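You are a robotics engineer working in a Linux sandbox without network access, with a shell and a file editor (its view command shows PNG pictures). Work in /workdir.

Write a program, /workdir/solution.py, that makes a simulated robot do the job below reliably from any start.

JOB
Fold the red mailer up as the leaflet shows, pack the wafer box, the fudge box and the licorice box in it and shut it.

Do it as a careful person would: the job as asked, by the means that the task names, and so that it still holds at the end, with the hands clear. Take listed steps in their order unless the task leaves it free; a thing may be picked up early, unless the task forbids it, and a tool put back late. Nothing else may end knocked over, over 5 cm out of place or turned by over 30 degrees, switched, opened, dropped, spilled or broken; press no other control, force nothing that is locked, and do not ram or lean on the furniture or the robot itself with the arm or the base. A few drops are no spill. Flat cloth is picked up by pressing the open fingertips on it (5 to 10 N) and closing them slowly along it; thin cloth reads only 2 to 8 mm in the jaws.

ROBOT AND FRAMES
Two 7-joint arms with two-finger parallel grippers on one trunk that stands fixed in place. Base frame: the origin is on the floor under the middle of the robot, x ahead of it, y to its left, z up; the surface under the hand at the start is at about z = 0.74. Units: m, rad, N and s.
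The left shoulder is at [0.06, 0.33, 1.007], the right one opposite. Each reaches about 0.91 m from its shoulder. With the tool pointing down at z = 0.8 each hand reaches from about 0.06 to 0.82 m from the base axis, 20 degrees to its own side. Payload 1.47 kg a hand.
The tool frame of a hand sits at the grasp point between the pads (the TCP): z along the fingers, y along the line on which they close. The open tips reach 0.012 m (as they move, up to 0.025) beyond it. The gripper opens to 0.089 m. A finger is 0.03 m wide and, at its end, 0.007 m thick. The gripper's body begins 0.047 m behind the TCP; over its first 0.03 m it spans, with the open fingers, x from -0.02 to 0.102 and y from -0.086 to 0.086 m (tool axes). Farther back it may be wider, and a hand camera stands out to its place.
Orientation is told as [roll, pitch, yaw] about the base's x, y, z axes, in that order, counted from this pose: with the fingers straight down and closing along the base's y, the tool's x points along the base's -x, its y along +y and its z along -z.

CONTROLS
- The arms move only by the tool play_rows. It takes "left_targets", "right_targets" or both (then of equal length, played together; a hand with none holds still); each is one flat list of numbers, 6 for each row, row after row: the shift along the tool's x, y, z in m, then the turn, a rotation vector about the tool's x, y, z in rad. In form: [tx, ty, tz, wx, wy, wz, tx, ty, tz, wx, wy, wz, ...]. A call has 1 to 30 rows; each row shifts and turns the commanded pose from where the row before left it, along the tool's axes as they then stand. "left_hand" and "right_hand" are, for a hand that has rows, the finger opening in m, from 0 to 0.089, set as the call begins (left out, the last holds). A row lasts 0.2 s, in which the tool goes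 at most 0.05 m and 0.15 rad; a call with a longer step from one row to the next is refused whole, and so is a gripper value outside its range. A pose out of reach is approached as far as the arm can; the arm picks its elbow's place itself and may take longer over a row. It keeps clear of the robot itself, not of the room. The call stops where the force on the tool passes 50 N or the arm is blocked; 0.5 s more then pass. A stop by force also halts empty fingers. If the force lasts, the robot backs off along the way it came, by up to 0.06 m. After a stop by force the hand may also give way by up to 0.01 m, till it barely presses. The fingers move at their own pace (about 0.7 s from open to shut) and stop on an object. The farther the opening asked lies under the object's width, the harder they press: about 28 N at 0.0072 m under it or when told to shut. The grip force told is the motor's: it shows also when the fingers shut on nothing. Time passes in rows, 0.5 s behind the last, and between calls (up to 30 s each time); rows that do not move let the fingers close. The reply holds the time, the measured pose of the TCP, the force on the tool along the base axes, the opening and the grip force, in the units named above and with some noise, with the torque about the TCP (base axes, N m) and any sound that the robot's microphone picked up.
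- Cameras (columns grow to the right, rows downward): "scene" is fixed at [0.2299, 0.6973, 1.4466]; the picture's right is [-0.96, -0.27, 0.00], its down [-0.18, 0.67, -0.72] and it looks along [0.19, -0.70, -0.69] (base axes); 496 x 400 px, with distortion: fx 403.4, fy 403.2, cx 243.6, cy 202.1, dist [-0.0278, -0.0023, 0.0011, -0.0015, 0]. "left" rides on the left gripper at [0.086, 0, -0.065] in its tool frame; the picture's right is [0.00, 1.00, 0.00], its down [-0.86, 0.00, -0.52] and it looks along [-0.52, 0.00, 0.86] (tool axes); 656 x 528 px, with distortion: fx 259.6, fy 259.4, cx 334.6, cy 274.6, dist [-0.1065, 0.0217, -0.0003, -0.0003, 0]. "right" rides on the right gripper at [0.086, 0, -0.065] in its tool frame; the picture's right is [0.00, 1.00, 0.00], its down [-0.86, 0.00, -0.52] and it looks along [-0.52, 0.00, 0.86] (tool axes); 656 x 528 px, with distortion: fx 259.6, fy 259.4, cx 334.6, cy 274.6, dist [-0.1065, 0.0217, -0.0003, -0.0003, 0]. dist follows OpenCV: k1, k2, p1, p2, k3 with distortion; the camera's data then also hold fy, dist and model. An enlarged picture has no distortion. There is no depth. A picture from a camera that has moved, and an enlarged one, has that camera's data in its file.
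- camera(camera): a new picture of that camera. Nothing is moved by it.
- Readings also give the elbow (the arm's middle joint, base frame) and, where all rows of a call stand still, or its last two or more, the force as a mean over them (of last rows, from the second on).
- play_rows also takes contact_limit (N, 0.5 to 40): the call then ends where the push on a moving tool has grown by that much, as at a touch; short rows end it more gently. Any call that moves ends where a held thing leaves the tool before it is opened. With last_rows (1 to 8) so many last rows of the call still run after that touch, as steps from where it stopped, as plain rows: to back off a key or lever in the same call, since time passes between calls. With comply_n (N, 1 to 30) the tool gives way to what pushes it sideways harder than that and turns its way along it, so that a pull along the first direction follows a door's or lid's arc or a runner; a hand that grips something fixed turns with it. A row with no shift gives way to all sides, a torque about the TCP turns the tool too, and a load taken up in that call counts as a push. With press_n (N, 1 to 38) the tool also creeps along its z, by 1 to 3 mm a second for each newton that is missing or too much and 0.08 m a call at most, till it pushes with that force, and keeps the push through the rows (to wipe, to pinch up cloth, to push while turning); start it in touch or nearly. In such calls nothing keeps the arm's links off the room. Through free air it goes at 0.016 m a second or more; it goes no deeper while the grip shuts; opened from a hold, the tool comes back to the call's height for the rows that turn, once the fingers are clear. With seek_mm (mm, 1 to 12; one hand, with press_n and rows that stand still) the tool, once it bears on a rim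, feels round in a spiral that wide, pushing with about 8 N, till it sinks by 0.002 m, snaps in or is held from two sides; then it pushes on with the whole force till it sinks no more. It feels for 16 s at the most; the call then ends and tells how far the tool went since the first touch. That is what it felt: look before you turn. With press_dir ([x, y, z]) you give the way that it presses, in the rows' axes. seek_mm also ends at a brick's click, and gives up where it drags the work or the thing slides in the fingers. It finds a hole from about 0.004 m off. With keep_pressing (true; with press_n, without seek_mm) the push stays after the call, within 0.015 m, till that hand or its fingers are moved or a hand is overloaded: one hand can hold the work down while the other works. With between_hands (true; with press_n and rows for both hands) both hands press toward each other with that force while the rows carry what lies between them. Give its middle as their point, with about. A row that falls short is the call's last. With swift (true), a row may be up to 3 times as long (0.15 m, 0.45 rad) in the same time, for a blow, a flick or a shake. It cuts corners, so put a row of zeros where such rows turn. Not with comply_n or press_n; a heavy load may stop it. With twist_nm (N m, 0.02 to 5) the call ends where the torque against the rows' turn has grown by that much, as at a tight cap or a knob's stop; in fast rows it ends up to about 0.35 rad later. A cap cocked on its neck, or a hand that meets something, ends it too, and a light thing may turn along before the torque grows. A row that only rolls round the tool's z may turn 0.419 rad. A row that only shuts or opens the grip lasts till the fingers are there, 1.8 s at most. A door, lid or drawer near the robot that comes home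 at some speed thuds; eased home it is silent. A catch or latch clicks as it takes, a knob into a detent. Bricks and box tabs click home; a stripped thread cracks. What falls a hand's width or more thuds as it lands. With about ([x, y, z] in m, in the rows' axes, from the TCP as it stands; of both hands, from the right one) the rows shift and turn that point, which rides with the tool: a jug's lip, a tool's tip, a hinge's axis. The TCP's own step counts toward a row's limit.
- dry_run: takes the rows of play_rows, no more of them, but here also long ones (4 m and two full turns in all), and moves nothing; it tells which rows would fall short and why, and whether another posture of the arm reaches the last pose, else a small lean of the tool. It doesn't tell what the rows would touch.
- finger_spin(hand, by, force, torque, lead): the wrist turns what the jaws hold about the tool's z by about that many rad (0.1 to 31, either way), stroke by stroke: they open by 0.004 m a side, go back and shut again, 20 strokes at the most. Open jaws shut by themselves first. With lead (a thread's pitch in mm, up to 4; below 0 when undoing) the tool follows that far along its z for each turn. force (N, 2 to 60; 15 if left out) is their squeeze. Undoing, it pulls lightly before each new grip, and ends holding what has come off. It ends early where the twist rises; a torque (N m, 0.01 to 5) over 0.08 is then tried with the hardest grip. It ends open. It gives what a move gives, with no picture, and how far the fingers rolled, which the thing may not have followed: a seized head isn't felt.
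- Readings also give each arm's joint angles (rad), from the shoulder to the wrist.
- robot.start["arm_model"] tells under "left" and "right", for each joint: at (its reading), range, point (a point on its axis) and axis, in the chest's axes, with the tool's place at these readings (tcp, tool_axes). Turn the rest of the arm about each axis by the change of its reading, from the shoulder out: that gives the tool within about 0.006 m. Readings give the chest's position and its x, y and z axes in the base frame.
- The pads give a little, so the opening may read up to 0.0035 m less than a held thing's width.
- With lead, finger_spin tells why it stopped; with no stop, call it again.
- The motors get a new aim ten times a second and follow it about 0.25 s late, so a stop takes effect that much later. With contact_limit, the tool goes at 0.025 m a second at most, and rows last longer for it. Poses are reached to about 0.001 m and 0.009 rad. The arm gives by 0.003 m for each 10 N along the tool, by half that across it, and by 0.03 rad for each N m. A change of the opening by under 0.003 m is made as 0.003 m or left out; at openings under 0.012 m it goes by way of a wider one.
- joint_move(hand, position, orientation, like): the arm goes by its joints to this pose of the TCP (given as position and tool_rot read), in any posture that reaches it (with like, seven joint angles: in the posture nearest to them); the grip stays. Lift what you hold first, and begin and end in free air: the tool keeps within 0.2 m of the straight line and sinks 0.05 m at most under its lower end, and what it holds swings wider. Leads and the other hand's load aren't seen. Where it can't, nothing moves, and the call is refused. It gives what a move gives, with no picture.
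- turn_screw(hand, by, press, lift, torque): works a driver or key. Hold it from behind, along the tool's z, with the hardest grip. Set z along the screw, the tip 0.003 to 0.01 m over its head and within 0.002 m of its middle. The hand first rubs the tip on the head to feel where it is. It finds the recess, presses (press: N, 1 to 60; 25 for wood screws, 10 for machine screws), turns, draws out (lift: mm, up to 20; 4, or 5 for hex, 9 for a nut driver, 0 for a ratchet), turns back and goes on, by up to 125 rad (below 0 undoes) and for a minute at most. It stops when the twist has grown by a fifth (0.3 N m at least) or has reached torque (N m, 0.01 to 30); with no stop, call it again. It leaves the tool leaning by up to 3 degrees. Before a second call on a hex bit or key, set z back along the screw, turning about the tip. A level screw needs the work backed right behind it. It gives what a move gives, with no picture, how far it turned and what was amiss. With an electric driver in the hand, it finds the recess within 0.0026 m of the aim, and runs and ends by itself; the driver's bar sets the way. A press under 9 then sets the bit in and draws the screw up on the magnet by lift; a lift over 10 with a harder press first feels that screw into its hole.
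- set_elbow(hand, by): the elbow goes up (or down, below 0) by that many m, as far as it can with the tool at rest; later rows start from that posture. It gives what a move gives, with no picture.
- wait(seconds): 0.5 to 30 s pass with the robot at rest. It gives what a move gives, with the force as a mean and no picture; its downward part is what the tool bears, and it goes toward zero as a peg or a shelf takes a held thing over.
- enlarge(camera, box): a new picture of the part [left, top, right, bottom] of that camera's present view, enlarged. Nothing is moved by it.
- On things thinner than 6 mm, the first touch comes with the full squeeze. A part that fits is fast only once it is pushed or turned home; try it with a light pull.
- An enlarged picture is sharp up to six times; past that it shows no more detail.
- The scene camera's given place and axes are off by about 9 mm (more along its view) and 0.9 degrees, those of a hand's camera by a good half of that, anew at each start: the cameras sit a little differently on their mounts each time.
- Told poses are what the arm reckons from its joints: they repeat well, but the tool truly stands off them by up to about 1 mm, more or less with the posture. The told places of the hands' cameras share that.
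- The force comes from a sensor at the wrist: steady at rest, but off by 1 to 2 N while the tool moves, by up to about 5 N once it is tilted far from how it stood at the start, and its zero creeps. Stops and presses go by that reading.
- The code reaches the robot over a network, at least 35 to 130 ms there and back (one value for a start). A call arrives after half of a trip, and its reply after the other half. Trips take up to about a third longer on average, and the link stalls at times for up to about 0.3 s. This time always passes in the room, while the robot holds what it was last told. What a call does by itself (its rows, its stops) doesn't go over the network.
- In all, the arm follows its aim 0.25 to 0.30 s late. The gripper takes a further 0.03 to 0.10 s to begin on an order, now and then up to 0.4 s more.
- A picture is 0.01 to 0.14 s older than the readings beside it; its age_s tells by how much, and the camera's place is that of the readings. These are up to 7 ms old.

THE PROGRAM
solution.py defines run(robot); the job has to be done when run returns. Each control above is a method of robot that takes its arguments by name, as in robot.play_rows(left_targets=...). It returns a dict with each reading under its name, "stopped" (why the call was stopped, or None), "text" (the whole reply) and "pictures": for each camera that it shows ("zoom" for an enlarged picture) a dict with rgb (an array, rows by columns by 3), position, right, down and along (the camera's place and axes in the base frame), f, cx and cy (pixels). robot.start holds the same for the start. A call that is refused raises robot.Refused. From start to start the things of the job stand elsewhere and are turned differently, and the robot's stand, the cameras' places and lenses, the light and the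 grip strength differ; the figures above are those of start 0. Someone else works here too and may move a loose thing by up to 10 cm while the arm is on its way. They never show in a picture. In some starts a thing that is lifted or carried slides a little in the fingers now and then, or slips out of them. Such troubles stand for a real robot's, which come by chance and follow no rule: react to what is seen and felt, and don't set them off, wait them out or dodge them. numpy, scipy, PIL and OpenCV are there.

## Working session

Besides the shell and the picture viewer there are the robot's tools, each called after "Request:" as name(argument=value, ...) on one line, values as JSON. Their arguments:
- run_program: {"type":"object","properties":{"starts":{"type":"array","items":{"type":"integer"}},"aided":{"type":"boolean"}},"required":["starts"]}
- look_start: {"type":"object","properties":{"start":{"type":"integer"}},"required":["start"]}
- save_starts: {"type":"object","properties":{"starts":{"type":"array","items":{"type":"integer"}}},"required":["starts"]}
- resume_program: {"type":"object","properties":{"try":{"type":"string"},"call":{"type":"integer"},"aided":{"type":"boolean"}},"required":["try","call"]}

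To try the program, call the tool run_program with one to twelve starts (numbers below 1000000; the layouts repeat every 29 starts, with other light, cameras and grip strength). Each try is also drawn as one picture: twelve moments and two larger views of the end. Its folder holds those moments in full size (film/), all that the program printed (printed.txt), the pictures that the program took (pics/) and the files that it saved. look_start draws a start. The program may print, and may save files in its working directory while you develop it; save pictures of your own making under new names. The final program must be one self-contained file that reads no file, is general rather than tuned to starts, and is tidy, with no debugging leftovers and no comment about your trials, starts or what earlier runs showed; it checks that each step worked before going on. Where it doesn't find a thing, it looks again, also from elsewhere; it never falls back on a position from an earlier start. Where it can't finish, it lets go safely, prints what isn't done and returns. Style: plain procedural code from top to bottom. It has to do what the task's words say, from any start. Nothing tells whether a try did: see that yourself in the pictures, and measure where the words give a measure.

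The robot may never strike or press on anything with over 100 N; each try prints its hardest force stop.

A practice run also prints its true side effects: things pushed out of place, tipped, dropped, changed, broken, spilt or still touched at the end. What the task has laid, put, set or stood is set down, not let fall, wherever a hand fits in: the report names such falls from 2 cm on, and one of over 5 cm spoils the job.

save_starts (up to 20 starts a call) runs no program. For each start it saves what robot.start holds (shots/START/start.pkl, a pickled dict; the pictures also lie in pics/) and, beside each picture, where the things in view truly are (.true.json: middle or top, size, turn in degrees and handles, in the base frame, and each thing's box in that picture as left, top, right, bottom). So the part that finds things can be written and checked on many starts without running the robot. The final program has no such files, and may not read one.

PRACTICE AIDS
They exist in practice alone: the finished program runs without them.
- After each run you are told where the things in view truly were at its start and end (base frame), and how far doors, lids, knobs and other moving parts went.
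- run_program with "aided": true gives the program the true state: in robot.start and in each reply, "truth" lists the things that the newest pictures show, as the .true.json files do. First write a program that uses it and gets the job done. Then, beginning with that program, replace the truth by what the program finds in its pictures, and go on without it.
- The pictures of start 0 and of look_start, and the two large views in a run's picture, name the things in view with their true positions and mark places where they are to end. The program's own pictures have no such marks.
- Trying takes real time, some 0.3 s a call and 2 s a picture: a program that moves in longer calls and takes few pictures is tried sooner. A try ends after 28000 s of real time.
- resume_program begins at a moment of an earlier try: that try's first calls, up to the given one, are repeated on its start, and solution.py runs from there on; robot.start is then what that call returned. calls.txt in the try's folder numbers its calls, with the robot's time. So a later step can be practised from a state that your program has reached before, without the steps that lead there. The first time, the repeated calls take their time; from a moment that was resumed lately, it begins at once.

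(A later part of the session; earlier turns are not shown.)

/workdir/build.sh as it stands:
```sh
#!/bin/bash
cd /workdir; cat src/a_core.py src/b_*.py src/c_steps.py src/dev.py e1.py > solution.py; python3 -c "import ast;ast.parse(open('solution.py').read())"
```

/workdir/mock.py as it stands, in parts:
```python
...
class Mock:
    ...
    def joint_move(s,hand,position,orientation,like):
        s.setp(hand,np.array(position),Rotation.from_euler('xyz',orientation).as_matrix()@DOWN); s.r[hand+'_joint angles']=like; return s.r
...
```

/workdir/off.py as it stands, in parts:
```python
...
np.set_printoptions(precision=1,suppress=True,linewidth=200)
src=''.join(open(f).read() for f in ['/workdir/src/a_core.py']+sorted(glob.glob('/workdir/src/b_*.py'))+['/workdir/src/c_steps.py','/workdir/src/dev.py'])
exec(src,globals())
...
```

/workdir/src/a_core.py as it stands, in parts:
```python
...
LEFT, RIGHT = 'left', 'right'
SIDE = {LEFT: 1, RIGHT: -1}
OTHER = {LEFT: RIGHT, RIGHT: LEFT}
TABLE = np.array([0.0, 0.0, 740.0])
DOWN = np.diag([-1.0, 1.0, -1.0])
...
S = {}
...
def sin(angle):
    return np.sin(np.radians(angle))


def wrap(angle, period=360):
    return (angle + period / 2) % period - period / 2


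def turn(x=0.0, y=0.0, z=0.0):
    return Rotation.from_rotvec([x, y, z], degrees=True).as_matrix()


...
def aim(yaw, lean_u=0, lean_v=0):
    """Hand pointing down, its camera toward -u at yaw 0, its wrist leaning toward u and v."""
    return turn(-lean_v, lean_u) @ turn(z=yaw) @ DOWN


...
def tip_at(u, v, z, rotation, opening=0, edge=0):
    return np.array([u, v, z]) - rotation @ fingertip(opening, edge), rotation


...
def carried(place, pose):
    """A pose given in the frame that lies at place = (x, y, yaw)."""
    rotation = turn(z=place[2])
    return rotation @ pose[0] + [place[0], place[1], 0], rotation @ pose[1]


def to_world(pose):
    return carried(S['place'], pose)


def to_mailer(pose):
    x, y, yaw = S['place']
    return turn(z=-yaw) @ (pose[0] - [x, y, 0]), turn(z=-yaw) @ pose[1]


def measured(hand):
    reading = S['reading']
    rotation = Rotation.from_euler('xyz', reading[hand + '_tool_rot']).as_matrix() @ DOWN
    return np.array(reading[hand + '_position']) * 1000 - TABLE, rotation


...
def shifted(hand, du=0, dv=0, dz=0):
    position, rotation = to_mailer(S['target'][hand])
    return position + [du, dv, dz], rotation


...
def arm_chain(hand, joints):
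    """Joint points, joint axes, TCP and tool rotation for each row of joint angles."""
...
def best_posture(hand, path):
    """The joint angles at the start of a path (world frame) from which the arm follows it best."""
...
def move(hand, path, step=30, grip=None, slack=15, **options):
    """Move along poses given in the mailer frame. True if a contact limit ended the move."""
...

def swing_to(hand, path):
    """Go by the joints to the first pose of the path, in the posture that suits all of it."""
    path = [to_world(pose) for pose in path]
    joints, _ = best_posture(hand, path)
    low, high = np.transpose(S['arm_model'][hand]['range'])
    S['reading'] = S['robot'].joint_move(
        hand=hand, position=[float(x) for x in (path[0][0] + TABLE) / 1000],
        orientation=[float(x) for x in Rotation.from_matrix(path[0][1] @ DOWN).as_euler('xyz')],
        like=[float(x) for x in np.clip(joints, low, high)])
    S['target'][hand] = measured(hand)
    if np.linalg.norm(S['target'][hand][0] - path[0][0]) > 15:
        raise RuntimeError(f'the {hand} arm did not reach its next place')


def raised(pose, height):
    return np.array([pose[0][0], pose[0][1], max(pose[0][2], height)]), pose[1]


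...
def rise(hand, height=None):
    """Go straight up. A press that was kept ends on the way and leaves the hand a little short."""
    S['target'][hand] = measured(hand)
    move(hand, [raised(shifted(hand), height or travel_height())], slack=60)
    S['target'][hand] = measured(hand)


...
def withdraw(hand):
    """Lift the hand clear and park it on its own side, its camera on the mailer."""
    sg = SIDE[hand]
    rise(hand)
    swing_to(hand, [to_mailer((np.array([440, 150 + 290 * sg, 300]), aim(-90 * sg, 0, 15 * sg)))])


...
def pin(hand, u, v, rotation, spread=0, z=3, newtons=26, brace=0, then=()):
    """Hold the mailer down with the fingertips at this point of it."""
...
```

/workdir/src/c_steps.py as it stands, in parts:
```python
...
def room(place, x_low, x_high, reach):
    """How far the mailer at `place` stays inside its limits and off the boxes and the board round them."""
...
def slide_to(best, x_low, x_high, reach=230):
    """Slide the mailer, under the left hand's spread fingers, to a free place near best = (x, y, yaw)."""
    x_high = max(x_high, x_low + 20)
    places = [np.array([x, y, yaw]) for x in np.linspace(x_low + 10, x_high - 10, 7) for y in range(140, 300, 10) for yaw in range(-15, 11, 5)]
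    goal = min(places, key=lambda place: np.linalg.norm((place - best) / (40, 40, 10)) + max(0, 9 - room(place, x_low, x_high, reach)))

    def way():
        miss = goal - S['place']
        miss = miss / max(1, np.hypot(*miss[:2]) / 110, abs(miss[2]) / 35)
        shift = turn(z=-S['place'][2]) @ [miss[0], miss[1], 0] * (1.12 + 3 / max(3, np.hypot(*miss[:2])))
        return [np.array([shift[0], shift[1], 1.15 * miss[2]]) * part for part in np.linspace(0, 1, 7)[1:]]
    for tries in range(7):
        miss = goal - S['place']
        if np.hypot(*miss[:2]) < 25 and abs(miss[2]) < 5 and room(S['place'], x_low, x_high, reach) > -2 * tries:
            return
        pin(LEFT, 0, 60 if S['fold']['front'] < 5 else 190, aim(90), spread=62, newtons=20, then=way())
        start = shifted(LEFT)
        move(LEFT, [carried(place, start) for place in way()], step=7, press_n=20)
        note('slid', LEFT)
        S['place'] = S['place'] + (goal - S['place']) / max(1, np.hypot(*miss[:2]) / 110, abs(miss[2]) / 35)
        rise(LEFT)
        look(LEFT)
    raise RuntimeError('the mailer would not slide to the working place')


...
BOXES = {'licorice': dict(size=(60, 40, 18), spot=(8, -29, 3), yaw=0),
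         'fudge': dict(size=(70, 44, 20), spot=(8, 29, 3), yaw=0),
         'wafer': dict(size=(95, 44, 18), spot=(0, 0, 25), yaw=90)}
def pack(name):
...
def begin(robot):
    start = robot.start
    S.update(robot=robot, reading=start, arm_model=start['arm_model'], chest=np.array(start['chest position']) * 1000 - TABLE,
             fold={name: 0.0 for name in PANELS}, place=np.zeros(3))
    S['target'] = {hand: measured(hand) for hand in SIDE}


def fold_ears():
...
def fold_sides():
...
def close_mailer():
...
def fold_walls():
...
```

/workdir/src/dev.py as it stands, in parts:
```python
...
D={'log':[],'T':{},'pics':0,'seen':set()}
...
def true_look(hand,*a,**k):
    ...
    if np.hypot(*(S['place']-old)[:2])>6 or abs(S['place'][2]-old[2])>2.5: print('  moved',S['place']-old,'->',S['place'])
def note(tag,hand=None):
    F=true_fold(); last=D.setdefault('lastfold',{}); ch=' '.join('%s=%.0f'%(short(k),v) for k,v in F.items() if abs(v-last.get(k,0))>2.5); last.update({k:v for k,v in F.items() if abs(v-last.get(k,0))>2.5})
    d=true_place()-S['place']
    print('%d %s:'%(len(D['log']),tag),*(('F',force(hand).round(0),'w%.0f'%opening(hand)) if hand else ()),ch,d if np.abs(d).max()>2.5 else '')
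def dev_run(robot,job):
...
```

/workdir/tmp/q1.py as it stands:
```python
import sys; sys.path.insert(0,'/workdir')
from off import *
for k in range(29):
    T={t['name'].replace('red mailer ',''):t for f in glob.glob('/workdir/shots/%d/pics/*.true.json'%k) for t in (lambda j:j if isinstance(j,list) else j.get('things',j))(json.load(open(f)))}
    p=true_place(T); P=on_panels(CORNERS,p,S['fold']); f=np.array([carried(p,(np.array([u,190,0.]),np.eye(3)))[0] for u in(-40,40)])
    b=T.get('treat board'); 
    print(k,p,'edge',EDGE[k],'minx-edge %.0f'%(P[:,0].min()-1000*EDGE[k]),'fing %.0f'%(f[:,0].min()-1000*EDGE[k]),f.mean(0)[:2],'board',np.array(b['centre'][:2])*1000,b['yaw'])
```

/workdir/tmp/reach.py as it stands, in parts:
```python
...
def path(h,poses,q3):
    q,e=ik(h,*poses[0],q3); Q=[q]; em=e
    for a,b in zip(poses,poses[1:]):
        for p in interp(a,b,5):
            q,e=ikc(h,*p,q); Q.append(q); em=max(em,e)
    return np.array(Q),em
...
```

```bash
cd /workdir && sed -i "s/    b=T.get('treat board'); /    b=T.get('treat board') or T['fudge box']/" tmp/q1.py && python3 tmp/q1.py; python3 tmp/lg.py 081:20 340 348 q
```

```text
0 [318.  139.   -2.2] edge 0.19 minx-edge 11 fing 95 [325.3 328.9] board [ 445. -258.] 149.0
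1 [559.  110.   51.1] edge 0.395 minx-edge -39 fing -9 [411.2 229.3] board [ 607. -325.] -129.0
2 [526.   63.   53.1] edge 0.335 minx-edge -15 fing 15 [374.1 177.2] board [ 557. -259.] -167.0
3 [413.   24.  -34.2] edge 0.25 minx-edge -0 fing 237 [519.8 181.1] board [ 414. -349.] -60.0
4 [410.   77.   -1.3] edge 0.24 minx-edge 54 fing 134 [414.3 267. ] board [ 469. -247.] 88.0
5 [539.  146.  -25.8] edge 0.395 minx-edge -4 fing 191 [621.8 317. ] board [ 689. -246.] -138.0
6 [560.  141.   -4.1] edge 0.395 minx-edge 45 fing 139 [573.7 330.5] board [ 732. -218.] -124.0
7 [467.  112.   30.1] edge 0.285 minx-edge 30 fing 52 [371.7 276.4] board [ 536. -278.] 50.0
8 [559. 191.  16.] edge 0.39 minx-edge 32 fing 78 [506.5 373.6] board [ 569. -198.] 71.0
9 [354.  171.   29.3] edge 0.195 minx-edge 8 fing 31 [261.  336.7] board [ 397. -177.] 75.0
10 [554.  108.  -36.7] edge 0.38 minx-edge 4 fing 256 [667.6 260.3] board [ 568. -252.] -133.0
11 [503.  151.    4.2] edge 0.39 minx-edge -7 fing 59 [489.  340.5] board [ 584. -254.] 70.0
12 [510.   27.   63.8] edge 0.285 minx-edge 4 fing 37 [339.5 110.7] board [ 580. -328.] 171.0
13 [440.  136.  -34.7] edge 0.23 minx-edge 45 fing 285 [548.2 292.2] board [ 446. -221.] 134.0
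14 [582.  86.  30.] edge 0.39 minx-edge 40 fing 62 [487.1 250.6] board [ 597. -245.] -166.0
15 [502.  178.    5.9] edge 0.385 minx-edge -6 fing 58 [482.4 367. ] board [ 625. -239.] -75.0
16 [475.  156.   11.2] edge 0.3 minx-edge 45 fing 99 [437.9 342.4] board [ 493. -157.] 74.0
17 [306.  197.   -3.1] edge 0.21 minx-edge -23 fing 66 [316.2 386.7] board [ 459. -139.] -37.0
18 [448.  173.   37.9] edge 0.295 minx-edge -20 fing 5 [331.4 323. ] board [ 475. -176.] 111.0
19 [353.  152.  -20.1] edge 0.205 minx-edge 6 fing 176 [418.3 330.4] board [ 485. -164.] -96.0
20 [392.  153.   12.7] edge 0.245 minx-edge 15 fing 66 [350.4 338.4] board [ 376. -304.] 150.0
21 [356.  216.    6.7] edge 0.23 minx-edge 2 fing 64 [334.  404.7] board [ 467. -203.] 135.0
22 [447. 102.  21.] edge 0.285 minx-edge 19 fing 56 [378.8 279.3] board [ 477. -309.] 145.0
23 [366.  168.  -26.8] edge 0.21 minx-edge 7 fing 206 [451.7 337.6] board [ 506. -192.] 96.0
24 [433.  155.  -28.1] edge 0.295 minx-edge -12 fing 192 [522.5 322.6] board [ 530. -160.] -68.0
25 [461.  172.  -46.9] edge 0.26 minx-edge 7 fing 312 [599.6 301.9] board [ 475. -217.] -116.0
26 [557.   37.  -34.7] edge 0.375 minx-edge 17 fing 257 [665.2 193.2] board [ 558. -299.] -148.0
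27 [524. 153.  -3.] edge 0.39 minx-edge 15 fing 104 [533.9 342.7] board [ 612. -236.] -101.0
28 [605. 130.  57.] edge 0.4 minx-edge -7 fing 24 [445.7 233.6] board [ 557. -210.] -60.0
340 joint r n0  tip[ -37.5 -312.5  276.1] F[ 0.  0. -0.] w24 q[-0.71, -0.44, 0.87, 2.11, 0.61, 1.34, 1.54] M[499. 175.  -4.] back=89 rbe=90 ro=90 rt=88 front=89 rfe=89 ri=91 lbe=90 lo=90 lfe=90 lt=93 li=87 
341 play_ r n1  tip[ -37.5 -312.5  276.2] F[ 0.  0. -0.] w24 q[-0.71, -0.44, 0.87, 2.11, 0.61, 1.34, 1.54]  
342 joint r n0  tip[ -53.5 -410.5  126. ] F[1. 1. 1.] w24 q[-1.49, -0.57, 1.5, 2.21, 0.69, 1.4, 0.07]  
343 camer  pack:job
344 play_ r n3  tip[ -51.8 -410.8   56.3] F[1. 0. 0.] w62 q[-1.66, -0.61, 1.74, 2.28, 0.8, 1.23, 0.01]  
345 play_ r n5  tip[ -51.7 -411.4   16. ] F[1. 1. 0.] w62 q[-1.76, -0.67, 1.88, 2.29, 0.89, 1.16, -0.05]  
346 play_ r n6  tip[ -51.7 -411.    16.2] F[0. 1. 0.] w40 q[-1.76, -0.67, 1.88, 2.29, 0.89, 1.16, -0.05]  
347 play_ r n4  tip[ -51.6 -410.7  127. ] F[ 0.  1. -0.] w40 q[-1.48, -0.56, 1.49, 2.22, 0.68, 1.38, 0.08]  
```

```bash
cd /workdir && cat > tmp/m4.py <<'EOF'
import sys; sys.path.insert(0,'/workdir')
from mock import *
np.set_printoptions(precision=2,suppress=True,linewidth=200)
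begin(Mock()); S['place']=np.array([499,175,-4.])
u,v,floor=8,-29,3; width=40; rotation=aim(0,-18)
at = lambda du, dv, z: tip_at(u + du, v + dv, z, rotation, width)
way = [at(-35, -230 - v, 125), at(-35, 0, 120), at(-12, 0, 88), at(0, 0, 60), at(0, 0, 23)]
q,m=best_posture(RIGHT,[to_world(p) for p in way]); print(q,m)
q0=np.array([-1.48, -0.56, 1.49, 2.22, 0.68, 1.38, 0.08])
Q=q0+np.linspace(0,1,11)[:,None]*(q-q0); print(arm_chain(RIGHT,Q)[2].round(0))
EOF
python3 tmp/m4.py
```

```text
[ 0.68  0.01  0.    2.36 -0.39  0.58 -2.08] 0.41777115955673866
[[ 425. -236.  150.]
 [ 431. -228.  176.]
 [ 437. -219.  198.]
 [ 444. -208.  213.]
 [ 451. -196.  221.]
 [ 457. -180.  222.]
 [ 463. -161.  217.]
 [ 466. -138.  205.]
 [ 465. -111.  189.]
 [ 460.  -82.  169.]
 [ 449.  -52.  147.]]
```

```bash
cd /workdir && cp e1.py tmp/e1_full.py && tail -3 runs/081_start20/calls.txt | cut -c1-250; cat > e1.py <<'EOF'
look=true_look
def job():
    S['place']=np.array([499,175,-4.]); rb=S['robot']
    u,v=8,-29; at = lambda du, dv, z: tip_at(u + du, v + dv, z, aim(0,-18), 40)
    def jm(p,like):
        p=to_world(p)
        try:
            r=rb.joint_move(hand=RIGHT,position=[float(x) for x in (p[0]+TABLE)/1000],orientation=[float(x) for x in Rotation.from_matrix(p[1]@DOWN).as_euler('xyz')],**({'like':like} if like else {}))
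            print('ok',r['right_joint angles'],r['t']); return True
        except rb.Refused as e: print('refused',e)
    q0=list(S['reading']['right_joint angles']); p0=to_mailer(measured(RIGHT)); print(q0)
    for p,l in ((at(-35,-201,125),[0.68,0.01,0,2.36,-0.39,0.58,-2.08]),(at(-35,-201,200),[0.68,0.01,0,2.36,-0.39,0.58,-2.08]),(at(-35,-201,125),[0.3,0.1,0.4,2.36,-0.39,0.58,-2.08]),(at(-35,-201,125),None)):
        if jm(p,l): print(' back'); jm(p0,q0)
def run(robot): dev_run(robot,job)
EOF
./build.sh
```

```text
345 697.0 s play_rows
346 699.1 s play_rows
347 700.6 s play_rows
```

Request:
resume_program(try="081_start20", call=347, aided=true)

```text
start 20: the program ran to its end; ended at 701 s after 4 calls; force stops 0; side effects: treat licorice is still touched; picture: runs/082_start20/film.png
truly, at the start (base frame, m): red mailer middle [0.392, 0.153, 0.741], turned -77.0 degrees; wafer box middle [0.333, -0.378, 0.758], turned 145.0 degrees; red mailer inside top [0.396, 0.154, 0.743], turned -77.0 degrees; fudge box middle [0.376, -0.304, 0.759], turned 150.0 degrees; licorice box middle [0.418, -0.231, 0.758], turned 155.0 degrees; treat board middle [0.376, -0.304, 0.744], turned 150.0 degrees; red mailer back wall middle [0.473, 0.171, 0.741], turned to -0.0 degrees (shut 90.0, open 0.0); red mailer right back ear middle [0.496, 0.061, 0.741], turned to 0.0 degrees (shut 90.0, open 0.0); red mailer right outer wall middle [0.419, 0.031, 0.741], turned to -0.0 degrees (shut 90.0, open 0.0); red mailer right wall top middle [0.427, -0.003, 0.741], turned to -0.0 degrees (shut 90.0, open 0.0); red mailer lid middle [0.552, 0.189, 0.741], turned to -0.0 degrees (shut 90.0, open 0.0); red mailer right lid wing middle [0.575, 0.087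, 0.741], turned to 0.0 degrees (shut 90.0, open 0.0); red mailer front wall middle [0.311, 0.135, 0.741], turned to 0.0 degrees (shut 90.0, open 0.0); red mailer right front ear middle [0.337, 0.025, 0.741], turned to -0.0 degrees (shut 90.0, open 0.0); red mailer right inner wall middle [0.434, -0.036, 0.741], turned to -0.0 degrees (shut 90.0, open 0.0); red mailer left back ear middle [0.446, 0.281, 0.741], turned to 0.0 degrees (shut 90.0, open 0.0)
truly, at the end (base frame, m): red mailer middle [0.499, 0.175, 0.741], turned -94.0 degrees; wafer box middle [0.333, -0.378, 0.758], turned 145.0 degrees; red mailer inside top [0.503, 0.175, 0.743], turned -94.0 degrees; fudge box middle [0.376, -0.304, 0.759], turned 150.0 degrees; licorice box middle [0.419, -0.231, 0.869], turned 155.0 degrees; treat board middle [0.376, -0.304, 0.744], turned 150.0 degrees; red mailer left lid wing middle [0.56, 0.276, 0.854], turned to -1.4 degrees (shut 90.0, open 0.0); red mailer left wall top middle [0.505, 0.265, 0.804], turned to 92.6 degrees (shut 90.0, open 0.0); red mailer tuck flap middle [0.553, 0.171, 0.932], turned to 1.1 degrees (shut 90.0, open 0.0); red mailer left front ear middle [0.476, 0.267, 0.772], turned to 89.5 degrees (shut 90.0, open 0.0); red mailer left outer wall middle [0.505, 0.268, 0.773], turned to 89.6 degrees (shut 90.0, open 0.0); red mailer right lid wing middle [0.545, 0.066, 0.854], turned to -1.2 degrees (shut 90.0, open 0.0); red mailer left inner wall middle [0.505, 0.261, 0.774], turned to 86.7 degrees (shut 90.0, open 0.0); red mailer left back ear middle [0.534, 0.263, 0.772], turned to 89.5 degrees (shut 90.0, open 0.0); red mailer right wall top middle [0.492, 0.085, 0.805], turned to 88.4 degrees (shut 90.0, open 0.0); red mailer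 right outer wall middle [0.492, 0.081, 0.773], turned to 89.6 degrees (shut 90.0, open 0.0)
truly, parts that move: red mailer back wall turns from 90 (shut) to 0 (open) degrees: -0 at the start, -0 to 145.5 on the way, 89.3 at the end; red mailer right back ear turns from 90 (shut) to 0 (open) degrees: 0 at the start, -21.4 to 172 on the way, 89.5 at the end; red mailer right outer wall turns from 90 (shut) to 0 (open) degrees: -0 at the start, -0 to 90.5 on the way, 89.6 at the end; red mailer right wall top turns from 90 (shut) to 0 (open) degrees: -0 at the start, -0.2 to 89.7 on the way, 88.4 at the end; red mailer lid turns from 90 (shut) to 0 (open) degrees: -0 at the start, -0.8 to 12.9 on the way, -0.7 at the end; red mailer right lid wing turns from 90 (shut) to 0 (open) degrees: 0 at the start, -2.2 to 0.8 on the way, -1.2 at the end; red mailer front wall turns from 90 (shut) to 0 (open) degrees: 0 at the start, 0 to 147.9 on the way, 89.3 at the end; red mailer right front ear turns from 90 (shut) to 0 (open) degrees: -0 at the start, -31.9 to 165.5 on the way, 89.4 at the end
[-1.477, -0.557, 1.494, 2.218, 0.675, 1.377, 0.084]
refused it found no way there; nothing moved
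refused it found no way there; nothing moved
refused it found no way there; nothing moved
refused it found no way there; nothing moved
```

```bash
cd /workdir && cat > e1.py <<'EOF'
look=true_look
def job():
    S['place']=np.array([499,175,-4.]); rb=S['robot']
    u,v=8,-29; at = lambda du, dv, z: tip_at(u + du, v + dv, z, aim(0,-18), 40)
    def jm(tag,p,like):
        p=to_world(p)
        try:
            r=rb.joint_move(hand=RIGHT,position=[float(x) for x in (p[0]+TABLE)/1000],orientation=[float(x) for x in Rotation.from_matrix(p[1]@DOWN).as_euler('xyz')],**({'like':like} if like else {}))
            S['reading']=r; S['target'][RIGHT]=measured(RIGHT); print(tag,'ok',r['right_joint angles'],r['t']); return True
        except rb.Refused as e: print(tag,'refused')
    q0=list(S['reading']['right_joint angles']); p0=to_mailer(measured(RIGHT)); print(q0,S['reading']['right_elbow'],S['reading']['left_position'],S['reading']['left_elbow'])
    T=at(-35,-201,125)
    for tag,p in (('up',(p0[0]+[0,0,30],p0[1])),('there same rot',(T[0],p0[1])),('here new rot',(p0[0],T[1])),('upright',(p0[0],aim(90))),('upright2',(p0[0],aim(30)))):
        if jm(tag,p,q0): jm('back',p0,q0)
    move(RIGHT,[T]); print(S['reading']['right_joint angles'],S['reading']['right_elbow'])
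    jm('change',T,[0.68,0.01,0,2.36,-0.39,0.58,-2.08])
def run(robot): dev_run(robot,job)
EOF
./build.sh
```

```text
(no output)
```

Request:
resume_program(try="081_start20", call=347, aided=true)

```text
start 20: the program ran to its end; ended at 730 s after 11 calls; force stops 0; side effects: treat licorice is still touched; picture: runs/083_start20/film.png
truly, at the start (base frame, m): red mailer middle [0.392, 0.153, 0.741], turned -77.0 degrees; wafer box middle [0.333, -0.378, 0.758], turned 145.0 degrees; red mailer inside top [0.396, 0.154, 0.743], turned -77.0 degrees; fudge box middle [0.376, -0.304, 0.759], turned 150.0 degrees; licorice box middle [0.418, -0.231, 0.758], turned 155.0 degrees; treat board middle [0.376, -0.304, 0.744], turned 150.0 degrees; red mailer back wall middle [0.473, 0.171, 0.741], turned to -0.0 degrees (shut 90.0, open 0.0); red mailer right back ear middle [0.496, 0.061, 0.741], turned to 0.0 degrees (shut 90.0, open 0.0); red mailer right outer wall middle [0.419, 0.031, 0.741], turned to -0.0 degrees (shut 90.0, open 0.0); red mailer right wall top middle [0.427, -0.003, 0.741], turned to -0.0 degrees (shut 90.0, open 0.0); red mailer lid middle [0.552, 0.189, 0.741], turned to -0.0 degrees (shut 90.0, open 0.0); red mailer right lid wing middle [0.575, 0.087, 0.741], turned to 0.0 degrees (shut 90.0, open 0.0); red mailer front wall middle [0.311, 0.135, 0.741], turned to 0.0 degrees (shut 90.0, open 0.0); red mailer right front ear middle [0.337, 0.025, 0.741], turned to -0.0 degrees (shut 90.0, open 0.0); red mailer right inner wall middle [0.434, -0.036, 0.741], turned to -0.0 degrees (shut 90.0, open 0.0); red mailer left back ear middle [0.446, 0.281, 0.741], turned to 0.0 degrees (shut 90.0, open 0.0)
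truly, at the end (base frame, m): red mailer middle [0.499, 0.175, 0.741], turned -94.0 degrees; wafer box middle [0.333, -0.378, 0.758], turned 145.0 degrees; red mailer inside top [0.503, 0.175, 0.743], turned -94.0 degrees; fudge box middle [0.376, -0.304, 0.759], turned 150.0 degrees; licorice box middle [0.457, -0.053, 0.867], turned -4.0 degrees; red mailer right lid wing middle [0.545, 0.066, 0.854], turned to -1.2 degrees (shut 90.0, open 0.0); red mailer right wall top middle [0.492, 0.085, 0.805], turned to 88.4 degrees (shut 90.0, open 0.0); red mailer right outer wall middle [0.492, 0.081, 0.773], turned to 89.6 degrees (shut 90.0, open 0.0); red mailer right inner wall middle [0.493, 0.089, 0.774], turned to 91.0 degrees (shut 90.0, open 0.0); red mailer lid middle [0.552, 0.171, 0.854], turned to -0.7 degrees (shut 90.0, open 0.0); red mailer tuck flap middle [0.553, 0.171, 0.932], turned to 1.1 degrees (shut 90.0, open 0.0); red mailer front wall middle [0.447, 0.178, 0.773], turned to 89.3 degrees (shut 90.0, open 0.0); red mailer back wall middle [0.55, 0.171, 0.773], turned to 89.3 degrees (shut 90.0, open 0.0); red mailer left lid wing middle [0.56, 0.276, 0.854], turned to -1.4 degrees (shut 90.0, open 0.0); treat board middle [0.376, -0.304, 0.744], turned 150.0 degrees; red mailer left wall top middle [0.505, 0.265, 0.804], turned to 92.6 degrees (shut 90.0, open 0.0)
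truly, parts that move: red mailer back wall turns from 90 (shut) to 0 (open) degrees: -0 at the start, -0 to 89.3 on the way, 89.3 at the end; red mailer right back ear turns from 90 (shut) to 0 (open) degrees: 0 at the start, 0 to 0 on the way, 0 at the end; red mailer right outer wall turns from 90 (shut) to 0 (open) degrees: -0 at the start, -0 to 89.6 on the way, 89.6 at the end; red mailer right wall top turns from 90 (shut) to 0 (open) degrees: -0 at the start, -0 to 88.4 on the way, 88.4 at the end; red mailer lid turns from 90 (shut) to 0 (open) degrees: -0 at the start, -0.7 to -0 on the way, -0.7 at the end; red mailer right lid wing turns from 90 (shut) to 0 (open) degrees: 0 at the start, -1.2 to 0 on the way, -1.2 at the end; red mailer front wall turns from 90 (shut) to 0 (open) degrees: 0 at the start, 0 to 89.3 on the way, 89.3 at the end; red mailer right front ear turns from 90 (shut) to 0 (open) degrees: -0 at the start, -0 to -0 on the way, -0 at the end
[-1.477, -0.557, 1.494, 2.218, 0.675, 1.377, 0.084] [0.0979, -0.1739, 1.258] [0.4397, 0.4396, 1.0404] [0.0523, 0.327, 1.3049]
up ok [-1.4, -0.501, 1.401, 2.18, 0.602, 1.424, 0.14] 701.5
back ok [-1.485, -0.565, 1.496, 2.213, 0.681, 1.386, 0.077] 702.5
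there same rot ok [-1.541, -0.691, 1.805, 1.901, 0.867, 1.452, 0.396] 704.5
back ok [-1.47, -0.55, 1.491, 2.218, 0.668, 1.37, 0.093] 706.5
here new rot refused
upright ok [-1.349, -1.328, 1.25, 2.379, 1.175, 1.609, 1.002] 709.4
back ok [-1.482, -0.562, 1.496, 2.215, 0.679, 1.382, 0.08] 711.3
upright2 ok [-1.471, -1.646, 1.166, 2.358, 1.325, 1.904, 1.974] 714.2
back ok [-1.477, -0.569, 1.489, 2.215, 0.684, 1.384, 0.079] 717.2
[-1.056, -1.578, 1.318, 2.251, 1.449, 1.463, 3.033] [-0.04, -0.0501, 1.018]
change ok [0.227, 0.005, 0.452, 2.356, -0.4, 0.583, -2.079] 729.8
```

```bash
cd /workdir && python3 - <<'EOF'
s=open('src/a_core.py').read()
a=s.index("def swing_to"); b=s.index("def raised")
s=s[:a]+'''def joint_move(hand, pose, joints):
    low, high = np.transpose(S['arm_model'][hand]['range'])
    try:
        S['reading'] = S['robot'].joint_move(
            hand=hand, position=[float(x) for x in (pose[0] + TABLE) / 1000],
            orientation=[float(x) for x in Rotation.from_matrix(pose[1] @ DOWN).as_euler('xyz')],
            like=[float(x) for x in np.clip(joints, low, high)])
    except S['robot'].Refused:
        return False
    S['target'][hand] = measured(hand)
    return np.linalg.norm(S['target'][hand][0] - pose[0]) < 15


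def swing_to(hand, path):
    """Go by the joints to the first pose of the path, in the posture that suits all of it; in stages if need be."""
    path = [to_world(pose) for pose in path]
    joints, _ = best_posture(hand, path)
    for extra in (0, 60, 120):
        if joint_move(hand, path[0], joints):
            return
        start, height = np.array(S['reading'][hand + '_joint angles']), max(path[0][0][2], measured(hand)[0][2]) + extra
        stages = start + np.outer([0.2, 0.4, 0.6, 0.8], joints - start)
        for stage, position, rotation in zip(stages, *arm_chain(hand, stages)[2:]):
            note('stage %s' % joint_move(hand, raised((position, rotation), height), stage))
    if not joint_move(hand, path[0], joints):
        raise RuntimeError(f'the {hand} arm found no way to its next place')


'''+s[b:]
open('src/a_core.py','w').write(s)
s=open('src/c_steps.py').read()
a=s.index("    def way():"); b=s.index("        rise(LEFT)\n        look(LEFT)")
s=s[:a]+'''    def way():
        """The fingers slip a little, and turn the mailer only while it slides, so a turn makes a detour."""
        miss = goal - S['place']
        miss = miss / max(1, np.hypot(*miss[:2]) / 110, abs(miss[2]) / 30)
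        shift = turn(z=-S['place'][2]) @ [miss[0], miss[1], 0] * (1.1 + 5 / max(5, np.hypot(*miss[:2])))
        detour = np.clip(2.5 * abs(miss[2]) - np.hypot(*miss[:2]) / 3, 0, 50)
        return [np.array([shift[0], shift[1], 1.1 * miss[2]]) * part + [0, detour * sin(180 * part), 0] for part in np.linspace(0, 1, 7)[1:]]
    for tries in range(8):
        miss = goal - S['place']
        if np.hypot(*miss[:2]) < 25 and abs(miss[2]) < 5 + tries / 2 and room(S['place'], x_low, x_high, reach) > -2 * tries:
            return
        on_table = S['place'][0] - 190 * sin(S['place'][2]) > S['table'][0] + 55
        pin(LEFT, 0, 190 if on_table else 60, aim(90), spread=74, newtons=20, then=way())
        start, places = shifted(LEFT), way()
        move(LEFT, [carried(place, start) for place in places], step=7, press_n=20)
        note('slid', LEFT)
        S['place'] = S['place'] + 0.88 * turn(z=S['place'][2]) @ places[-1]
'''+s[b:]
open('src/c_steps.py','w').write(s)
EOF
cat > e1.py <<'EOF'
look=true_look
def job():
    true_look(LEFT)
    u,v=8,-29; at = lambda du, dv, z: tip_at(u + du, v + dv, z, aim(0,-18), 40)
    way = [at(-35, -230 - v, 125), at(-35, 0, 120), at(-12, 0, 88), at(0, 0, 60), at(0, 0, 23)]
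    swing_to(RIGHT,way); print(S['reading']['right_joint angles'])
def run(robot): dev_run(robot,job)
EOF
./build.sh
```

```text
(no output)
```

Request:
resume_program(try="081_start20", call=347, aided=true)

```text
start 20: the program ran to its end; ended at 708 s after 7 calls; force stops 0; side effects: treat licorice is still touched; picture: runs/084_start20/film.png
truly, at the start (base frame, m): red mailer middle [0.392, 0.153, 0.741], turned -77.0 degrees; wafer box middle [0.333, -0.378, 0.758], turned 145.0 degrees; red mailer inside top [0.396, 0.154, 0.743], turned -77.0 degrees; fudge box middle [0.376, -0.304, 0.759], turned 150.0 degrees; licorice box middle [0.418, -0.231, 0.758], turned 155.0 degrees; treat board middle [0.376, -0.304, 0.744], turned 150.0 degrees; red mailer back wall middle [0.473, 0.171, 0.741], turned to -0.0 degrees (shut 90.0, open 0.0); red mailer right back ear middle [0.496, 0.061, 0.741], turned to 0.0 degrees (shut 90.0, open 0.0); red mailer right outer wall middle [0.419, 0.031, 0.741], turned to -0.0 degrees (shut 90.0, open 0.0); red mailer right wall top middle [0.427, -0.003, 0.741], turned to -0.0 degrees (shut 90.0, open 0.0); red mailer lid middle [0.552, 0.189, 0.741], turned to -0.0 degrees (shut 90.0, open 0.0); red mailer right lid wing middle [0.575, 0.087, 0.741], turned to 0.0 degrees (shut 90.0, open 0.0); red mailer front wall middle [0.311, 0.135, 0.741], turned to 0.0 degrees (shut 90.0, open 0.0); red mailer right front ear middle [0.337, 0.025, 0.741], turned to -0.0 degrees (shut 90.0, open 0.0); red mailer right inner wall middle [0.434, -0.036, 0.741], turned to -0.0 degrees (shut 90.0, open 0.0); red mailer left back ear middle [0.446, 0.281, 0.741], turned to 0.0 degrees (shut 90.0,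 open 0.0)
truly, at the end (base frame, m): red mailer middle [0.499, 0.175, 0.741], turned -94.0 degrees; wafer box middle [0.333, -0.378, 0.758], turned 145.0 degrees; red mailer inside top [0.503, 0.175, 0.743], turned -94.0 degrees; fudge box middle [0.376, -0.304, 0.759], turned 150.0 degrees; licorice box middle [0.456, -0.052, 0.867], turned -4.0 degrees; red mailer right lid wing middle [0.545, 0.066, 0.854], turned to -1.2 degrees (shut 90.0, open 0.0); red mailer right wall top middle [0.492, 0.085, 0.805], turned to 88.4 degrees (shut 90.0, open 0.0); red mailer right outer wall middle [0.492, 0.081, 0.773], turned to 89.6 degrees (shut 90.0, open 0.0); red mailer right inner wall middle [0.493, 0.089, 0.774], turned to 91.0 degrees (shut 90.0, open 0.0); red mailer lid middle [0.552, 0.171, 0.854], turned to -0.7 degrees (shut 90.0, open 0.0); red mailer tuck flap middle [0.553, 0.171, 0.932], turned to 1.1 degrees (shut 90.0, open 0.0); red mailer front wall middle [0.447, 0.178, 0.773], turned to 89.3 degrees (shut 90.0, open 0.0); red mailer back wall middle [0.55, 0.171, 0.773], turned to 89.3 degrees (shut 90.0, open 0.0); red mailer left lid wing middle [0.56, 0.276, 0.854], turned to -1.4 degrees (shut 90.0, open 0.0); treat board middle [0.376, -0.304, 0.744], turned 150.0 degrees; red mailer left wall top middle [0.505, 0.265, 0.804], turned to 92.6 degrees (shut 90.0, open 0.0)
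truly, parts that move: red mailer back wall turns from 90 (shut) to 0 (open) degrees: -0 at the start, -0 to 89.3 on the way, 89.3 at the end; red mailer right back ear turns from 90 (shut) to 0 (open) degrees: 0 at the start, 0 to 0 on the way, 0 at the end; red mailer right outer wall turns from 90 (shut) to 0 (open) degrees: -0 at the start, -0 to 89.6 on the way, 89.6 at the end; red mailer right wall top turns from 90 (shut) to 0 (open) degrees: -0 at the start, -0 to 88.4 on the way, 88.4 at the end; red mailer lid turns from 90 (shut) to 0 (open) degrees: -0 at the start, -0.7 to -0 on the way, -0.7 at the end; red mailer right lid wing turns from 90 (shut) to 0 (open) degrees: 0 at the start, -1.2 to 0 on the way, -1.2 at the end; red mailer front wall turns from 90 (shut) to 0 (open) degrees: 0 at the start, 0 to 89.3 on the way, 89.3 at the end; red mailer right front ear turns from 90 (shut) to 0 (open) degrees: -0 at the start, -0 to -0 on the way, -0 at the end
2 stage True: lt=93 lo=90 rt=88 ro=90 ri=91 front=89 
3 stage True:  
4 stage True:  
5 stage True:  
[0.291, 0.007, 0.389, 2.354, -0.4, 0.585, -2.084]
```

```bash
cd /workdir && cat > e1.py <<'EOF'
look=true_look
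D['cams']=lambda h:[h,OTHER[h],'scene']
def view(target,yaw,dist,tilt):
    R=turn(z=yaw)@aim(0,31.1-tilt)
    cam=np.array(target,float)-dist*R@np.array([-0.517,0,0.856])
    return cam-R@np.array([86,0,-65.]),R
def survey():
    c=to_world((np.array([60,0,0.]),np.eye(3)))[0]
    for h in (RIGHT,LEFT):
        withdraw(OTHER[h]); sg=SIDE[h]; D['tag']='survey'
        for yaw,d,tilt in ((20*sg,310,25),(-90*sg,330,25),(180,280,35),(90*sg,300,30)):
            p=view(c,yaw,d,tilt); q,m=best_posture(h,[p])
            if m>0.1: swing_to(h,[to_mailer(p)]); S['robot'].camera(camera=h)
            else: print('skip',h,yaw)
        D['tag']=None
def job():
    print(S['place'],S['table']); survey()
    fold_walls(); note('walls'); fold_ears(); note('ears'); fold_sides(); note('sides')
    for n in BOXES:
        pack(n); b=D['T'][n+' box']; print('  ',to_mailer((np.array(b['centre'])*1000-TABLE,np.eye(3)))[0],wrap(b['yaw']-S['place'][2],180),b['tilt'])
    withdraw(RIGHT); close_mailer(); note('end')
def run(robot): dev_run(robot,job)
EOF
python3 - <<'EOF'
s=open('/workdir/src/dev.py').read()
s=s.replace("def note(tag,hand=None):\n","def note(tag,hand=None):\n    if tag.split()[0] in D.get('mute',()): return\n")
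open('/workdir/src/dev.py','w').write(s)
EOF
./build.sh
```

```text
(no output)
```

Request:
run_program(starts=[1,17], aided=true)

```text
start 1: the program ran to its end; ended at 931 s after 575 calls; force stops 0; side effects: none; picture: runs/085_start1/film.png
truly, at the start (base frame, m): red mailer middle [0.559, 0.11, 0.741], turned -39.0 degrees; wafer box middle [0.673, -0.379, 0.758], turned -134.0 degrees; red mailer inside top [0.562, 0.113, 0.743], turned -39.0 degrees; fudge box middle [0.607, -0.325, 0.759], turned -129.0 degrees; licorice box middle [0.542, -0.271, 0.758], turned -124.0 degrees; red mailer left front ear middle [0.421, 0.117, 0.741], turned to -0.0 degrees (shut 90.0, open 0.0); red mailer front wall middle [0.507, 0.045, 0.741], turned to 0.0 degrees (shut 90.0, open 0.0); red mailer left outer wall middle [0.462, 0.188, 0.741], turned to -0.0 degrees (shut 90.0, open 0.0); red mailer left wall top middle [0.435, 0.21, 0.741], turned to -0.0 degrees (shut 90.0, open 0.0); red mailer left inner wall middle [0.409, 0.231, 0.741], turned to -0.0 degrees (shut 90.0, open 0.0); red mailer left back ear middle [0.523, 0.244, 0.741], turned to 0.0 degrees (shut 90.0, open 0.0); red mailer right front ear middle [0.596, -0.025, 0.741], turned to -0.0 degrees (shut 90.0, open 0.0); red mailer back wall middle [0.612, 0.174, 0.741], turned to -0.0 degrees (shut 90.0, open 0.0); treat board middle [0.607, -0.325, 0.744], turned -129.0 degrees; red mailer right outer wall middle [0.657, 0.031, 0.741], turned to -0.0 degrees (shut 90.0, open 0.0); red mailer left lid wing middle [0.581, 0.303, 0.741], turned to 0.0 degrees (shut 90.0, open 0.0)
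truly, at the end (base frame, m): red mailer left wall top middle [0.498, 0.263, 0.804], turned to 92.0 degrees (shut 90.0, open 0.0); red mailer left outer wall middle [0.498, 0.267, 0.773], turned to 89.6 degrees (shut 90.0, open 0.0); red mailer left lid wing middle [0.5, 0.253, 0.779], turned to 95.4 degrees (shut 90.0, open 0.0); red mailer left inner wall middle [0.498, 0.26, 0.774], turned to 87.4 degrees (shut 90.0, open 0.0); red mailer right wall top middle [0.504, 0.083, 0.805], turned to 87.1 degrees (shut 90.0, open 0.0); red mailer right outer wall middle [0.504, 0.08, 0.773], turned to 89.6 degrees (shut 90.0, open 0.0); red mailer right inner wall middle [0.504, 0.087, 0.774], turned to 92.2 degrees (shut 90.0, open 0.0); red mailer lid middle [0.501, 0.173, 0.802], turned to 91.5 degrees (shut 90.0, open 0.0); red mailer front wall middle [0.449, 0.172, 0.773], turned to 89.3 degrees (shut 90.0, open 0.0); red mailer tuck flap middle [0.452, 0.172, 0.772], turned to 88.1 degrees (shut 90.0, open 0.0); treat board middle [0.607, -0.325, 0.744], turned -129.0 degrees; red mailer back wall middle [0.552, 0.175, 0.773], turned to 91.1 degrees (shut 90.0, open 0.0)
truly, parts that move: red mailer left front ear turns from 90 (shut) to 0 (open) degrees: -0 at the start, -32.7 to 164.3 on the way, 89.8 at the end; red mailer front wall turns from 90 (shut) to 0 (open) degrees: 0 at the start, 0 to 148.1 on the way, 89.3 at the end; red mailer left outer wall turns from 90 (shut) to 0 (open) degrees: -0 at the start, -0 to 90.9 on the way, 89.6 at the end; red mailer left wall top turns from 90 (shut) to 0 (open) degrees: -0 at the start, -0.2 to 92.2 on the way, 92 at the end; red mailer left inner wall turns from 90 (shut) to 0 (open) degrees: -0 at the start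, -0 to 139.6 on the way, 87.4 at the end; red mailer left back ear turns from 90 (shut) to 0 (open) degrees: 0 at the start, -20 to 172 on the way, 89.5 at the end; red mailer right front ear turns from 90 (shut) to 0 (open) degrees: -0 at the start, -32.7 to 164.7 on the way, 90.2 at the end; red mailer back wall turns from 90 (shut) to 0 (open) degrees: -0 at the start, -0 to 144.9 on the way, 91.1 at the end
5.  146.   37.3]
37 slid: F [-1.  2.  8.] w80  [ -7.   22.  -12.2]
  moved [ 1.5 -0.7 16.8] -> [537.  168.   25.1]
52 slid: F [-0.  4. 12.] w81  [ -2.    7.  -18.2]
  moved [1.7 3.3 6.1] -> [535.  175.    6.9]
67 slid: F [-4.  6. 18.] w76  [-2.  -6.  -7.8]
93 peel out 0.7 floor -0.0: F [-11.  -2.   2.] w0 front=28 
104 peel out 0.9 floor -7.7: F [-7. -2.  4.] w0 front=54 
105 front up: F [-4.  1.  2.] w0 front=77 
106 front over: F [-13.  -5.  12.] w0 lfe=-21 front=146 rfe=-21 
  moved [-7.  1.  0.] -> [526.  172.   -1.1]
125 slid: F [ 8.  1. 20.] w77 lfe=-16 front=88 rfe=-16 [-27.  -3.   2.]
  moved [ 8.9 -1.8  1.9] -> [494.  168.    1.9]
151 peel out -0.2 floor -0.7: F [-0.  1. -0.] w0  
161 peel out -0.1 floor -1.2: F [4. 1. 0.] w0 back=23 lw=13 lid=12 
171 peel out 0.8 floor -9.0: F [ 4. -0.  0.] w0  
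172 back up: F [ 1. -1. -1.] w0 back=80 lid=8 
196 back 135: F [1. 0. 0.] w0 back=131 lw=0 
197 back over: F [ 3.  1. 12.] w0 lbe=-5 back=140 rbe=-5 
204 walls: lbe=-8 back=86 lid=1 rbe=-8 
226 ear: F [-3. -0.  2.] w10 back=90 rbe=172 
240 ear: F [ 0. -1.  1.] w10 rfe=165 back=85 rbe=100 
270 ear: F [-2. -3.  2.] w8 lbe=172 rfe=95 back=93 lw=-3 
284 ear: F [-0. -2.  2.] w10 lfe=164 lbe=100 back=85 
290 ears: lfe=95 front=85 
302 peel out -0.1 floor -0.7: F [-2. 12.  5.] w0 lt=13 li=19 
313 peel out 0.2 floor -5.4: F [-0.  6.  3.] w0 li=34 
315 side up: F [ 0. -1.  7.] w0 lo=91 li=65 
343 peel out 0.6 floor -0.3: F [ -1. -13.   6.] w0 lo=48 lt=1 li=34 rt=13 ri=19 
353 peel out 0.2 floor -4.4: F [ -2. -12.   6.] w0 ri=21 
364 peel out 1.2 floor -6.8: F [-0. -4.  2.] w0 ri=36 
366 side up: F [ 1. -1.  5.] w0 ro=91 ri=64 
  [389] heard: click
393 rolled z8 4: F [-9. -7. 25.] w10 front=88 rfe=90 back=88 rt=87 rbe=90 ri=93 
  [415] heard: click
418 rolled z6 4: F [-7.  6. 32.] w10 lfe=90 lo=90 li=87 lbe=90 
426 sides:  
435 picked licorice: F [-0.  0. -1.] w40 lt=92 
439 down licorice: F [-0.  0.  0.] w40  
   [  6.6 -28.4  12. ] 0.14875129975077073 0
454 picked fudge: F [ 0.  0. -0.] w44  
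458 down fudge: F [-1. -0.  0.] w43  
   [ 8.5 29.6 13. ] 0.14875129975077073 0
473 picked wafer: F [ 0. -0. -0.] w43  
477 down wafer: F [-0.  0.  0.] w43  
   [ 3.   0.9 32. ] -89.11188863717564 2
507 wing: F [-0.  0.  1.] w8 rw=170 
531 tuck: F [-3. -3.  3.] w3 tuck=104 rw=98 
534 tuck rest: F [-1. -2.  2.] w30 tuck=50 
547 wing: F [-0.  0.  2.] w9 lw=166 
558 entered: F [0. 1. 4.] w42 lw=95 lid=67 tuck=105 
565 pressed: F [2. 2. 9.] w59 lid=92 tuck=88 
575 end: back=91

start 17: the program ran to its end; ended at 934 s after 579 calls; force stops 0; side effects: none; picture: runs/085_start17/film.png
truly, at the start (base frame, m): red mailer middle [0.306, 0.197, 0.741], turned -93.0 degrees; wafer box middle [0.51, -0.071, 0.758], turned -42.0 degrees; red mailer inside top [0.31, 0.197, 0.743], turned -93.0 degrees; fudge box middle [0.459, -0.139, 0.759], turned -37.0 degrees; licorice box middle [0.408, -0.207, 0.758], turned -32.0 degrees; treat board middle [0.459, -0.139, 0.744], turned -37.0 degrees; red mailer back wall middle [0.389, 0.192, 0.741], turned to -0.0 degrees (shut 90.0, open 0.0); red mailer lid middle [0.471, 0.188, 0.741], turned to -0.0 degrees (shut 90.0, open 0.0); red mailer right lid wing middle [0.465, 0.083, 0.741], turned to 0.0 degrees (shut 90.0, open 0.0); red mailer right back ear middle [0.382, 0.08, 0.741], turned to 0.0 degrees (shut 90.0, open 0.0); red mailer left lid wing middle [0.476, 0.293, 0.741], turned to 0.0 degrees (shut 90.0, open 0.0); red mailer left back ear middle [0.394, 0.305, 0.741], turned to 0.0 degrees (shut 90.0, open 0.0); red mailer tuck flap middle [0.548, 0.184, 0.741], turned to -0.0 degrees (shut 90.0, open 0.0); red mailer right outer wall middle [0.3, 0.072, 0.741], turned to -0.0 degrees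 (shut 90.0, open 0.0); red mailer left outer wall middle [0.313, 0.322, 0.741], turned to -0.0 degrees (shut 90.0, open 0.0); red mailer right wall top middle [0.298, 0.037, 0.741], turned to -0.0 degrees (shut 90.0, open 0.0)
truly, at the end (base frame, m): red mailer middle [0.44, 0.276, 0.741], turned -85.0 degrees; red mailer left lid wing middle [0.432, 0.38, 0.806], turned to -4.8 degrees (shut 90.0, open 0.0); red mailer left inner wall middle [0.43, 0.396, 0.791], turned to 92.7 degrees (shut 90.0, open 0.0); red mailer left wall top middle [0.428, 0.423, 0.778], turned to 37.1 degrees (shut 90.0, open 0.0); red mailer left back ear middle [0.461, 0.367, 0.771], turned to 92.1 degrees (shut 90.0, open 0.0); red mailer left front ear middle [0.403, 0.362, 0.772], turned to 92.0 degrees (shut 90.0, open 0.0); red mailer left outer wall middle [0.43, 0.396, 0.758], turned to 31.5 degrees (shut 90.0, open 0.0); red mailer lid middle [0.44, 0.276, 0.804], turned to 89.8 degrees (shut 90.0, open 0.0); treat board middle [0.459, -0.139, 0.744], turned -37.0 degrees; red mailer back wall middle [0.491, 0.28, 0.773], turned to 91.2 degrees (shut 90.0, open 0.0); red mailer tuck flap middle [0.391, 0.272, 0.775], turned to 89.8 degrees (shut 90.0, open 0.0); red mailer front wall middle [0.388, 0.271, 0.773], turned to 89.1 degrees (shut 90.0, open 0.0); red mailer right wall top middle [0.448, 0.186, 0.804], turned to 91.8 degrees (shut 90.0, open 0.0); red mailer right lid wing middle [0.448, 0.196, 0.781], turned to 94.9 degrees (shut 90.0, open 0.0); red mailer right inner wall middle [0.447, 0.19, 0.774], turned to 87.5 degrees (shut 90.0, open 0.0); red mailer right outer wall middle [0.448, 0.183, 0.773], turned to 89.6 degrees (shut 90.0, open 0.0)
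truly, parts that move: red mailer back wall turns from 90 (shut) to 0 (open) degrees: -0 at the start, -0 to 145.1 on the way, 91.2 at the end; red mailer lid turns from 90 (shut) to 0 (open) degrees: -0 at the start, -3 to 89.9 on the way, 89.8 at the end; red mailer right lid wing turns from 90 (shut) to 0 (open) degrees: 0 at the start, -3.2 to 165.9 on the way, 94.9 at the end; red mailer right back ear turns from 90 (shut) to 0 (open) degrees: 0 at the start, -20.4 to 166.7 on the way, 89.4 at the end; red mailer left lid wing turns from 90 (shut) to 0 (open) degrees: 0 at the start, -16.1 to 12.9 on the way, -4.8 at the end; red mailer left back ear turns from 90 (shut) to 0 (open) degrees: 0 at the start, -8.2 to 172 on the way, 92.1 at the end; red mailer tuck flap turns from 90 (shut) to 0 (open) degrees: -0 at the start, -0 to 112.1 on the way, 89.8 at the end; red mailer right outer wall turns from 90 (shut) to 0 (open) degrees: -0 at the start, -0 to 90.6 on the way, 89.6 at the end
lid=8 
  moved [11.  -2.   0.2] -> [364.  167.   -1.9]
  moved [-11.    1.   -0.2] -> [353.  168.   -2.1]
145 back 135: F [ 1. -0.  0.] w0 back=131 lw=0 
146 back over: F [ 3.  1. 13.] w0 back=140 lid=11 rbe=-6 
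164 slid: F [-6. -5. 18.] w76 back=79 lid=0 lbe=-8 [ 76.   66.  -10.9]
  moved [-14.2   3.   -4.9] -> [430.  234.  -12.8]
178 slid: F [-6. -6. 19.] w76  [38.  18.   1.7]
  moved [-6.4  0.9 -1.2] -> [468.  252.  -11.3]
183 walls:  
205 ear: F [ 0. -2.  2.] w9 back=94 lid=-3 rw=-3 rbe=167 
219 ear: F [0. 0. 0.] w8 back=85 rbe=96 rfe=168 
249 ear: F [-2.  0.  3.] w9 back=91 lbe=172 rfe=97 
263 ear: F [ 2.  0. -0.] w10 back=86 lbe=99 lfe=163 
269 ears: lfe=94 
281 peel out 0.3 floor 0.0: F [-1. 11.  5.] w0 li=22 lt=14 
292 peel out 0.2 floor -5.9: F [0. 3. 1.] w0 li=44 
294 side up: F [0. 7. 5.] w0 lo=91 lt=24 lfe=109 
322 peel out 0.4 floor 0.0: F [ -1. -14.   5.] w0 lo=48 rt=13 li=28 lt=11 lfe=94 ri=16 
332 peel out 0.5 floor -1.9: F [ 1. -8.  4.] w0 ri=21 
343 peel out 1.1 floor -6.2: F [ 0. -4.  2.] w0 ri=31 
345 side up: F [ 0. -2.  3.] w0 ro=91 ri=52 
  [372] heard: click
379 rolled z-6 0: F [ -6. -21.  42.] w12 back=88 rbe=91 rt=16 rfe=91 ri=86 
  moved [2. 9. 1.] -> [474.  264.  -10.2]
  [391] the left forearm leant on something, up to 13 N
  [395] left hand out of reach, approached as far as the arm can: row 1 (row 1: the arm would meet the other arm; short by 0.005 m and 0.0 rad)
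414 rolled z-14 0: F [1. 0. 0.] w10 lbe=90 lo=90 rt=95 li=120 lfe=90 
422 sides: lo=52 li=74 
431 picked licorice: F [ 0.  1. -0.] w40 lt=33 
432 stage True:  
433 stage True:  
434 stage True:  
435 stage True:  
439 down licorice: F [0. 0. 0.] w40  
   [  8.9 -29.8  12. ] 0.0660134992139092 0
454 picked fudge: F [ 0.  0. -0.] w43  
458 down fudge: F [ 0.  1. -0.] w43 lo=44 li=87 
   [ 8.7 28.2 13. ] 0.2465577507871899 0
473 picked wafer: F [ 0.  0. -1.] w43 li=74 
477 down wafer: F [ 1.  1. -0.] w43  
   [ 4.1 -0.2 32. ] -89.15647253252524 2
507 wing: F [-0. -0.  1.] w10 rw=166 lo=39 li=88 lt=37 
531 tuck: F [-0.  1.  3.] w6 lid=4 rw=95 tuck=101 lo=42 li=74 lt=33 lfe=93 
534 tuck rest: F [1. 0. 0.] w30 tuck=47 
547 wing: F [-1.  5. 13.] w10 lid=6 lw=5 rt=92 [-20.    8.   12.2]
  moved [-22.   13.   15.2] -> [451.  276.    4.1]
563 entered: F [ 2. -1.  3.] w42 lid=69 lw=-9 tuck=104 li=89 
569 pressed: F [ 5.  1. 11.] w60 lid=87 lw=-15 tuck=93 [-10.    0.    0.8]
  moved [-11.    0.    0.8] -> [440. 276.   5.]
578 end: back=91 lid=90 lw=-5 tuck=90 lo=32 li=93 lt=37
```

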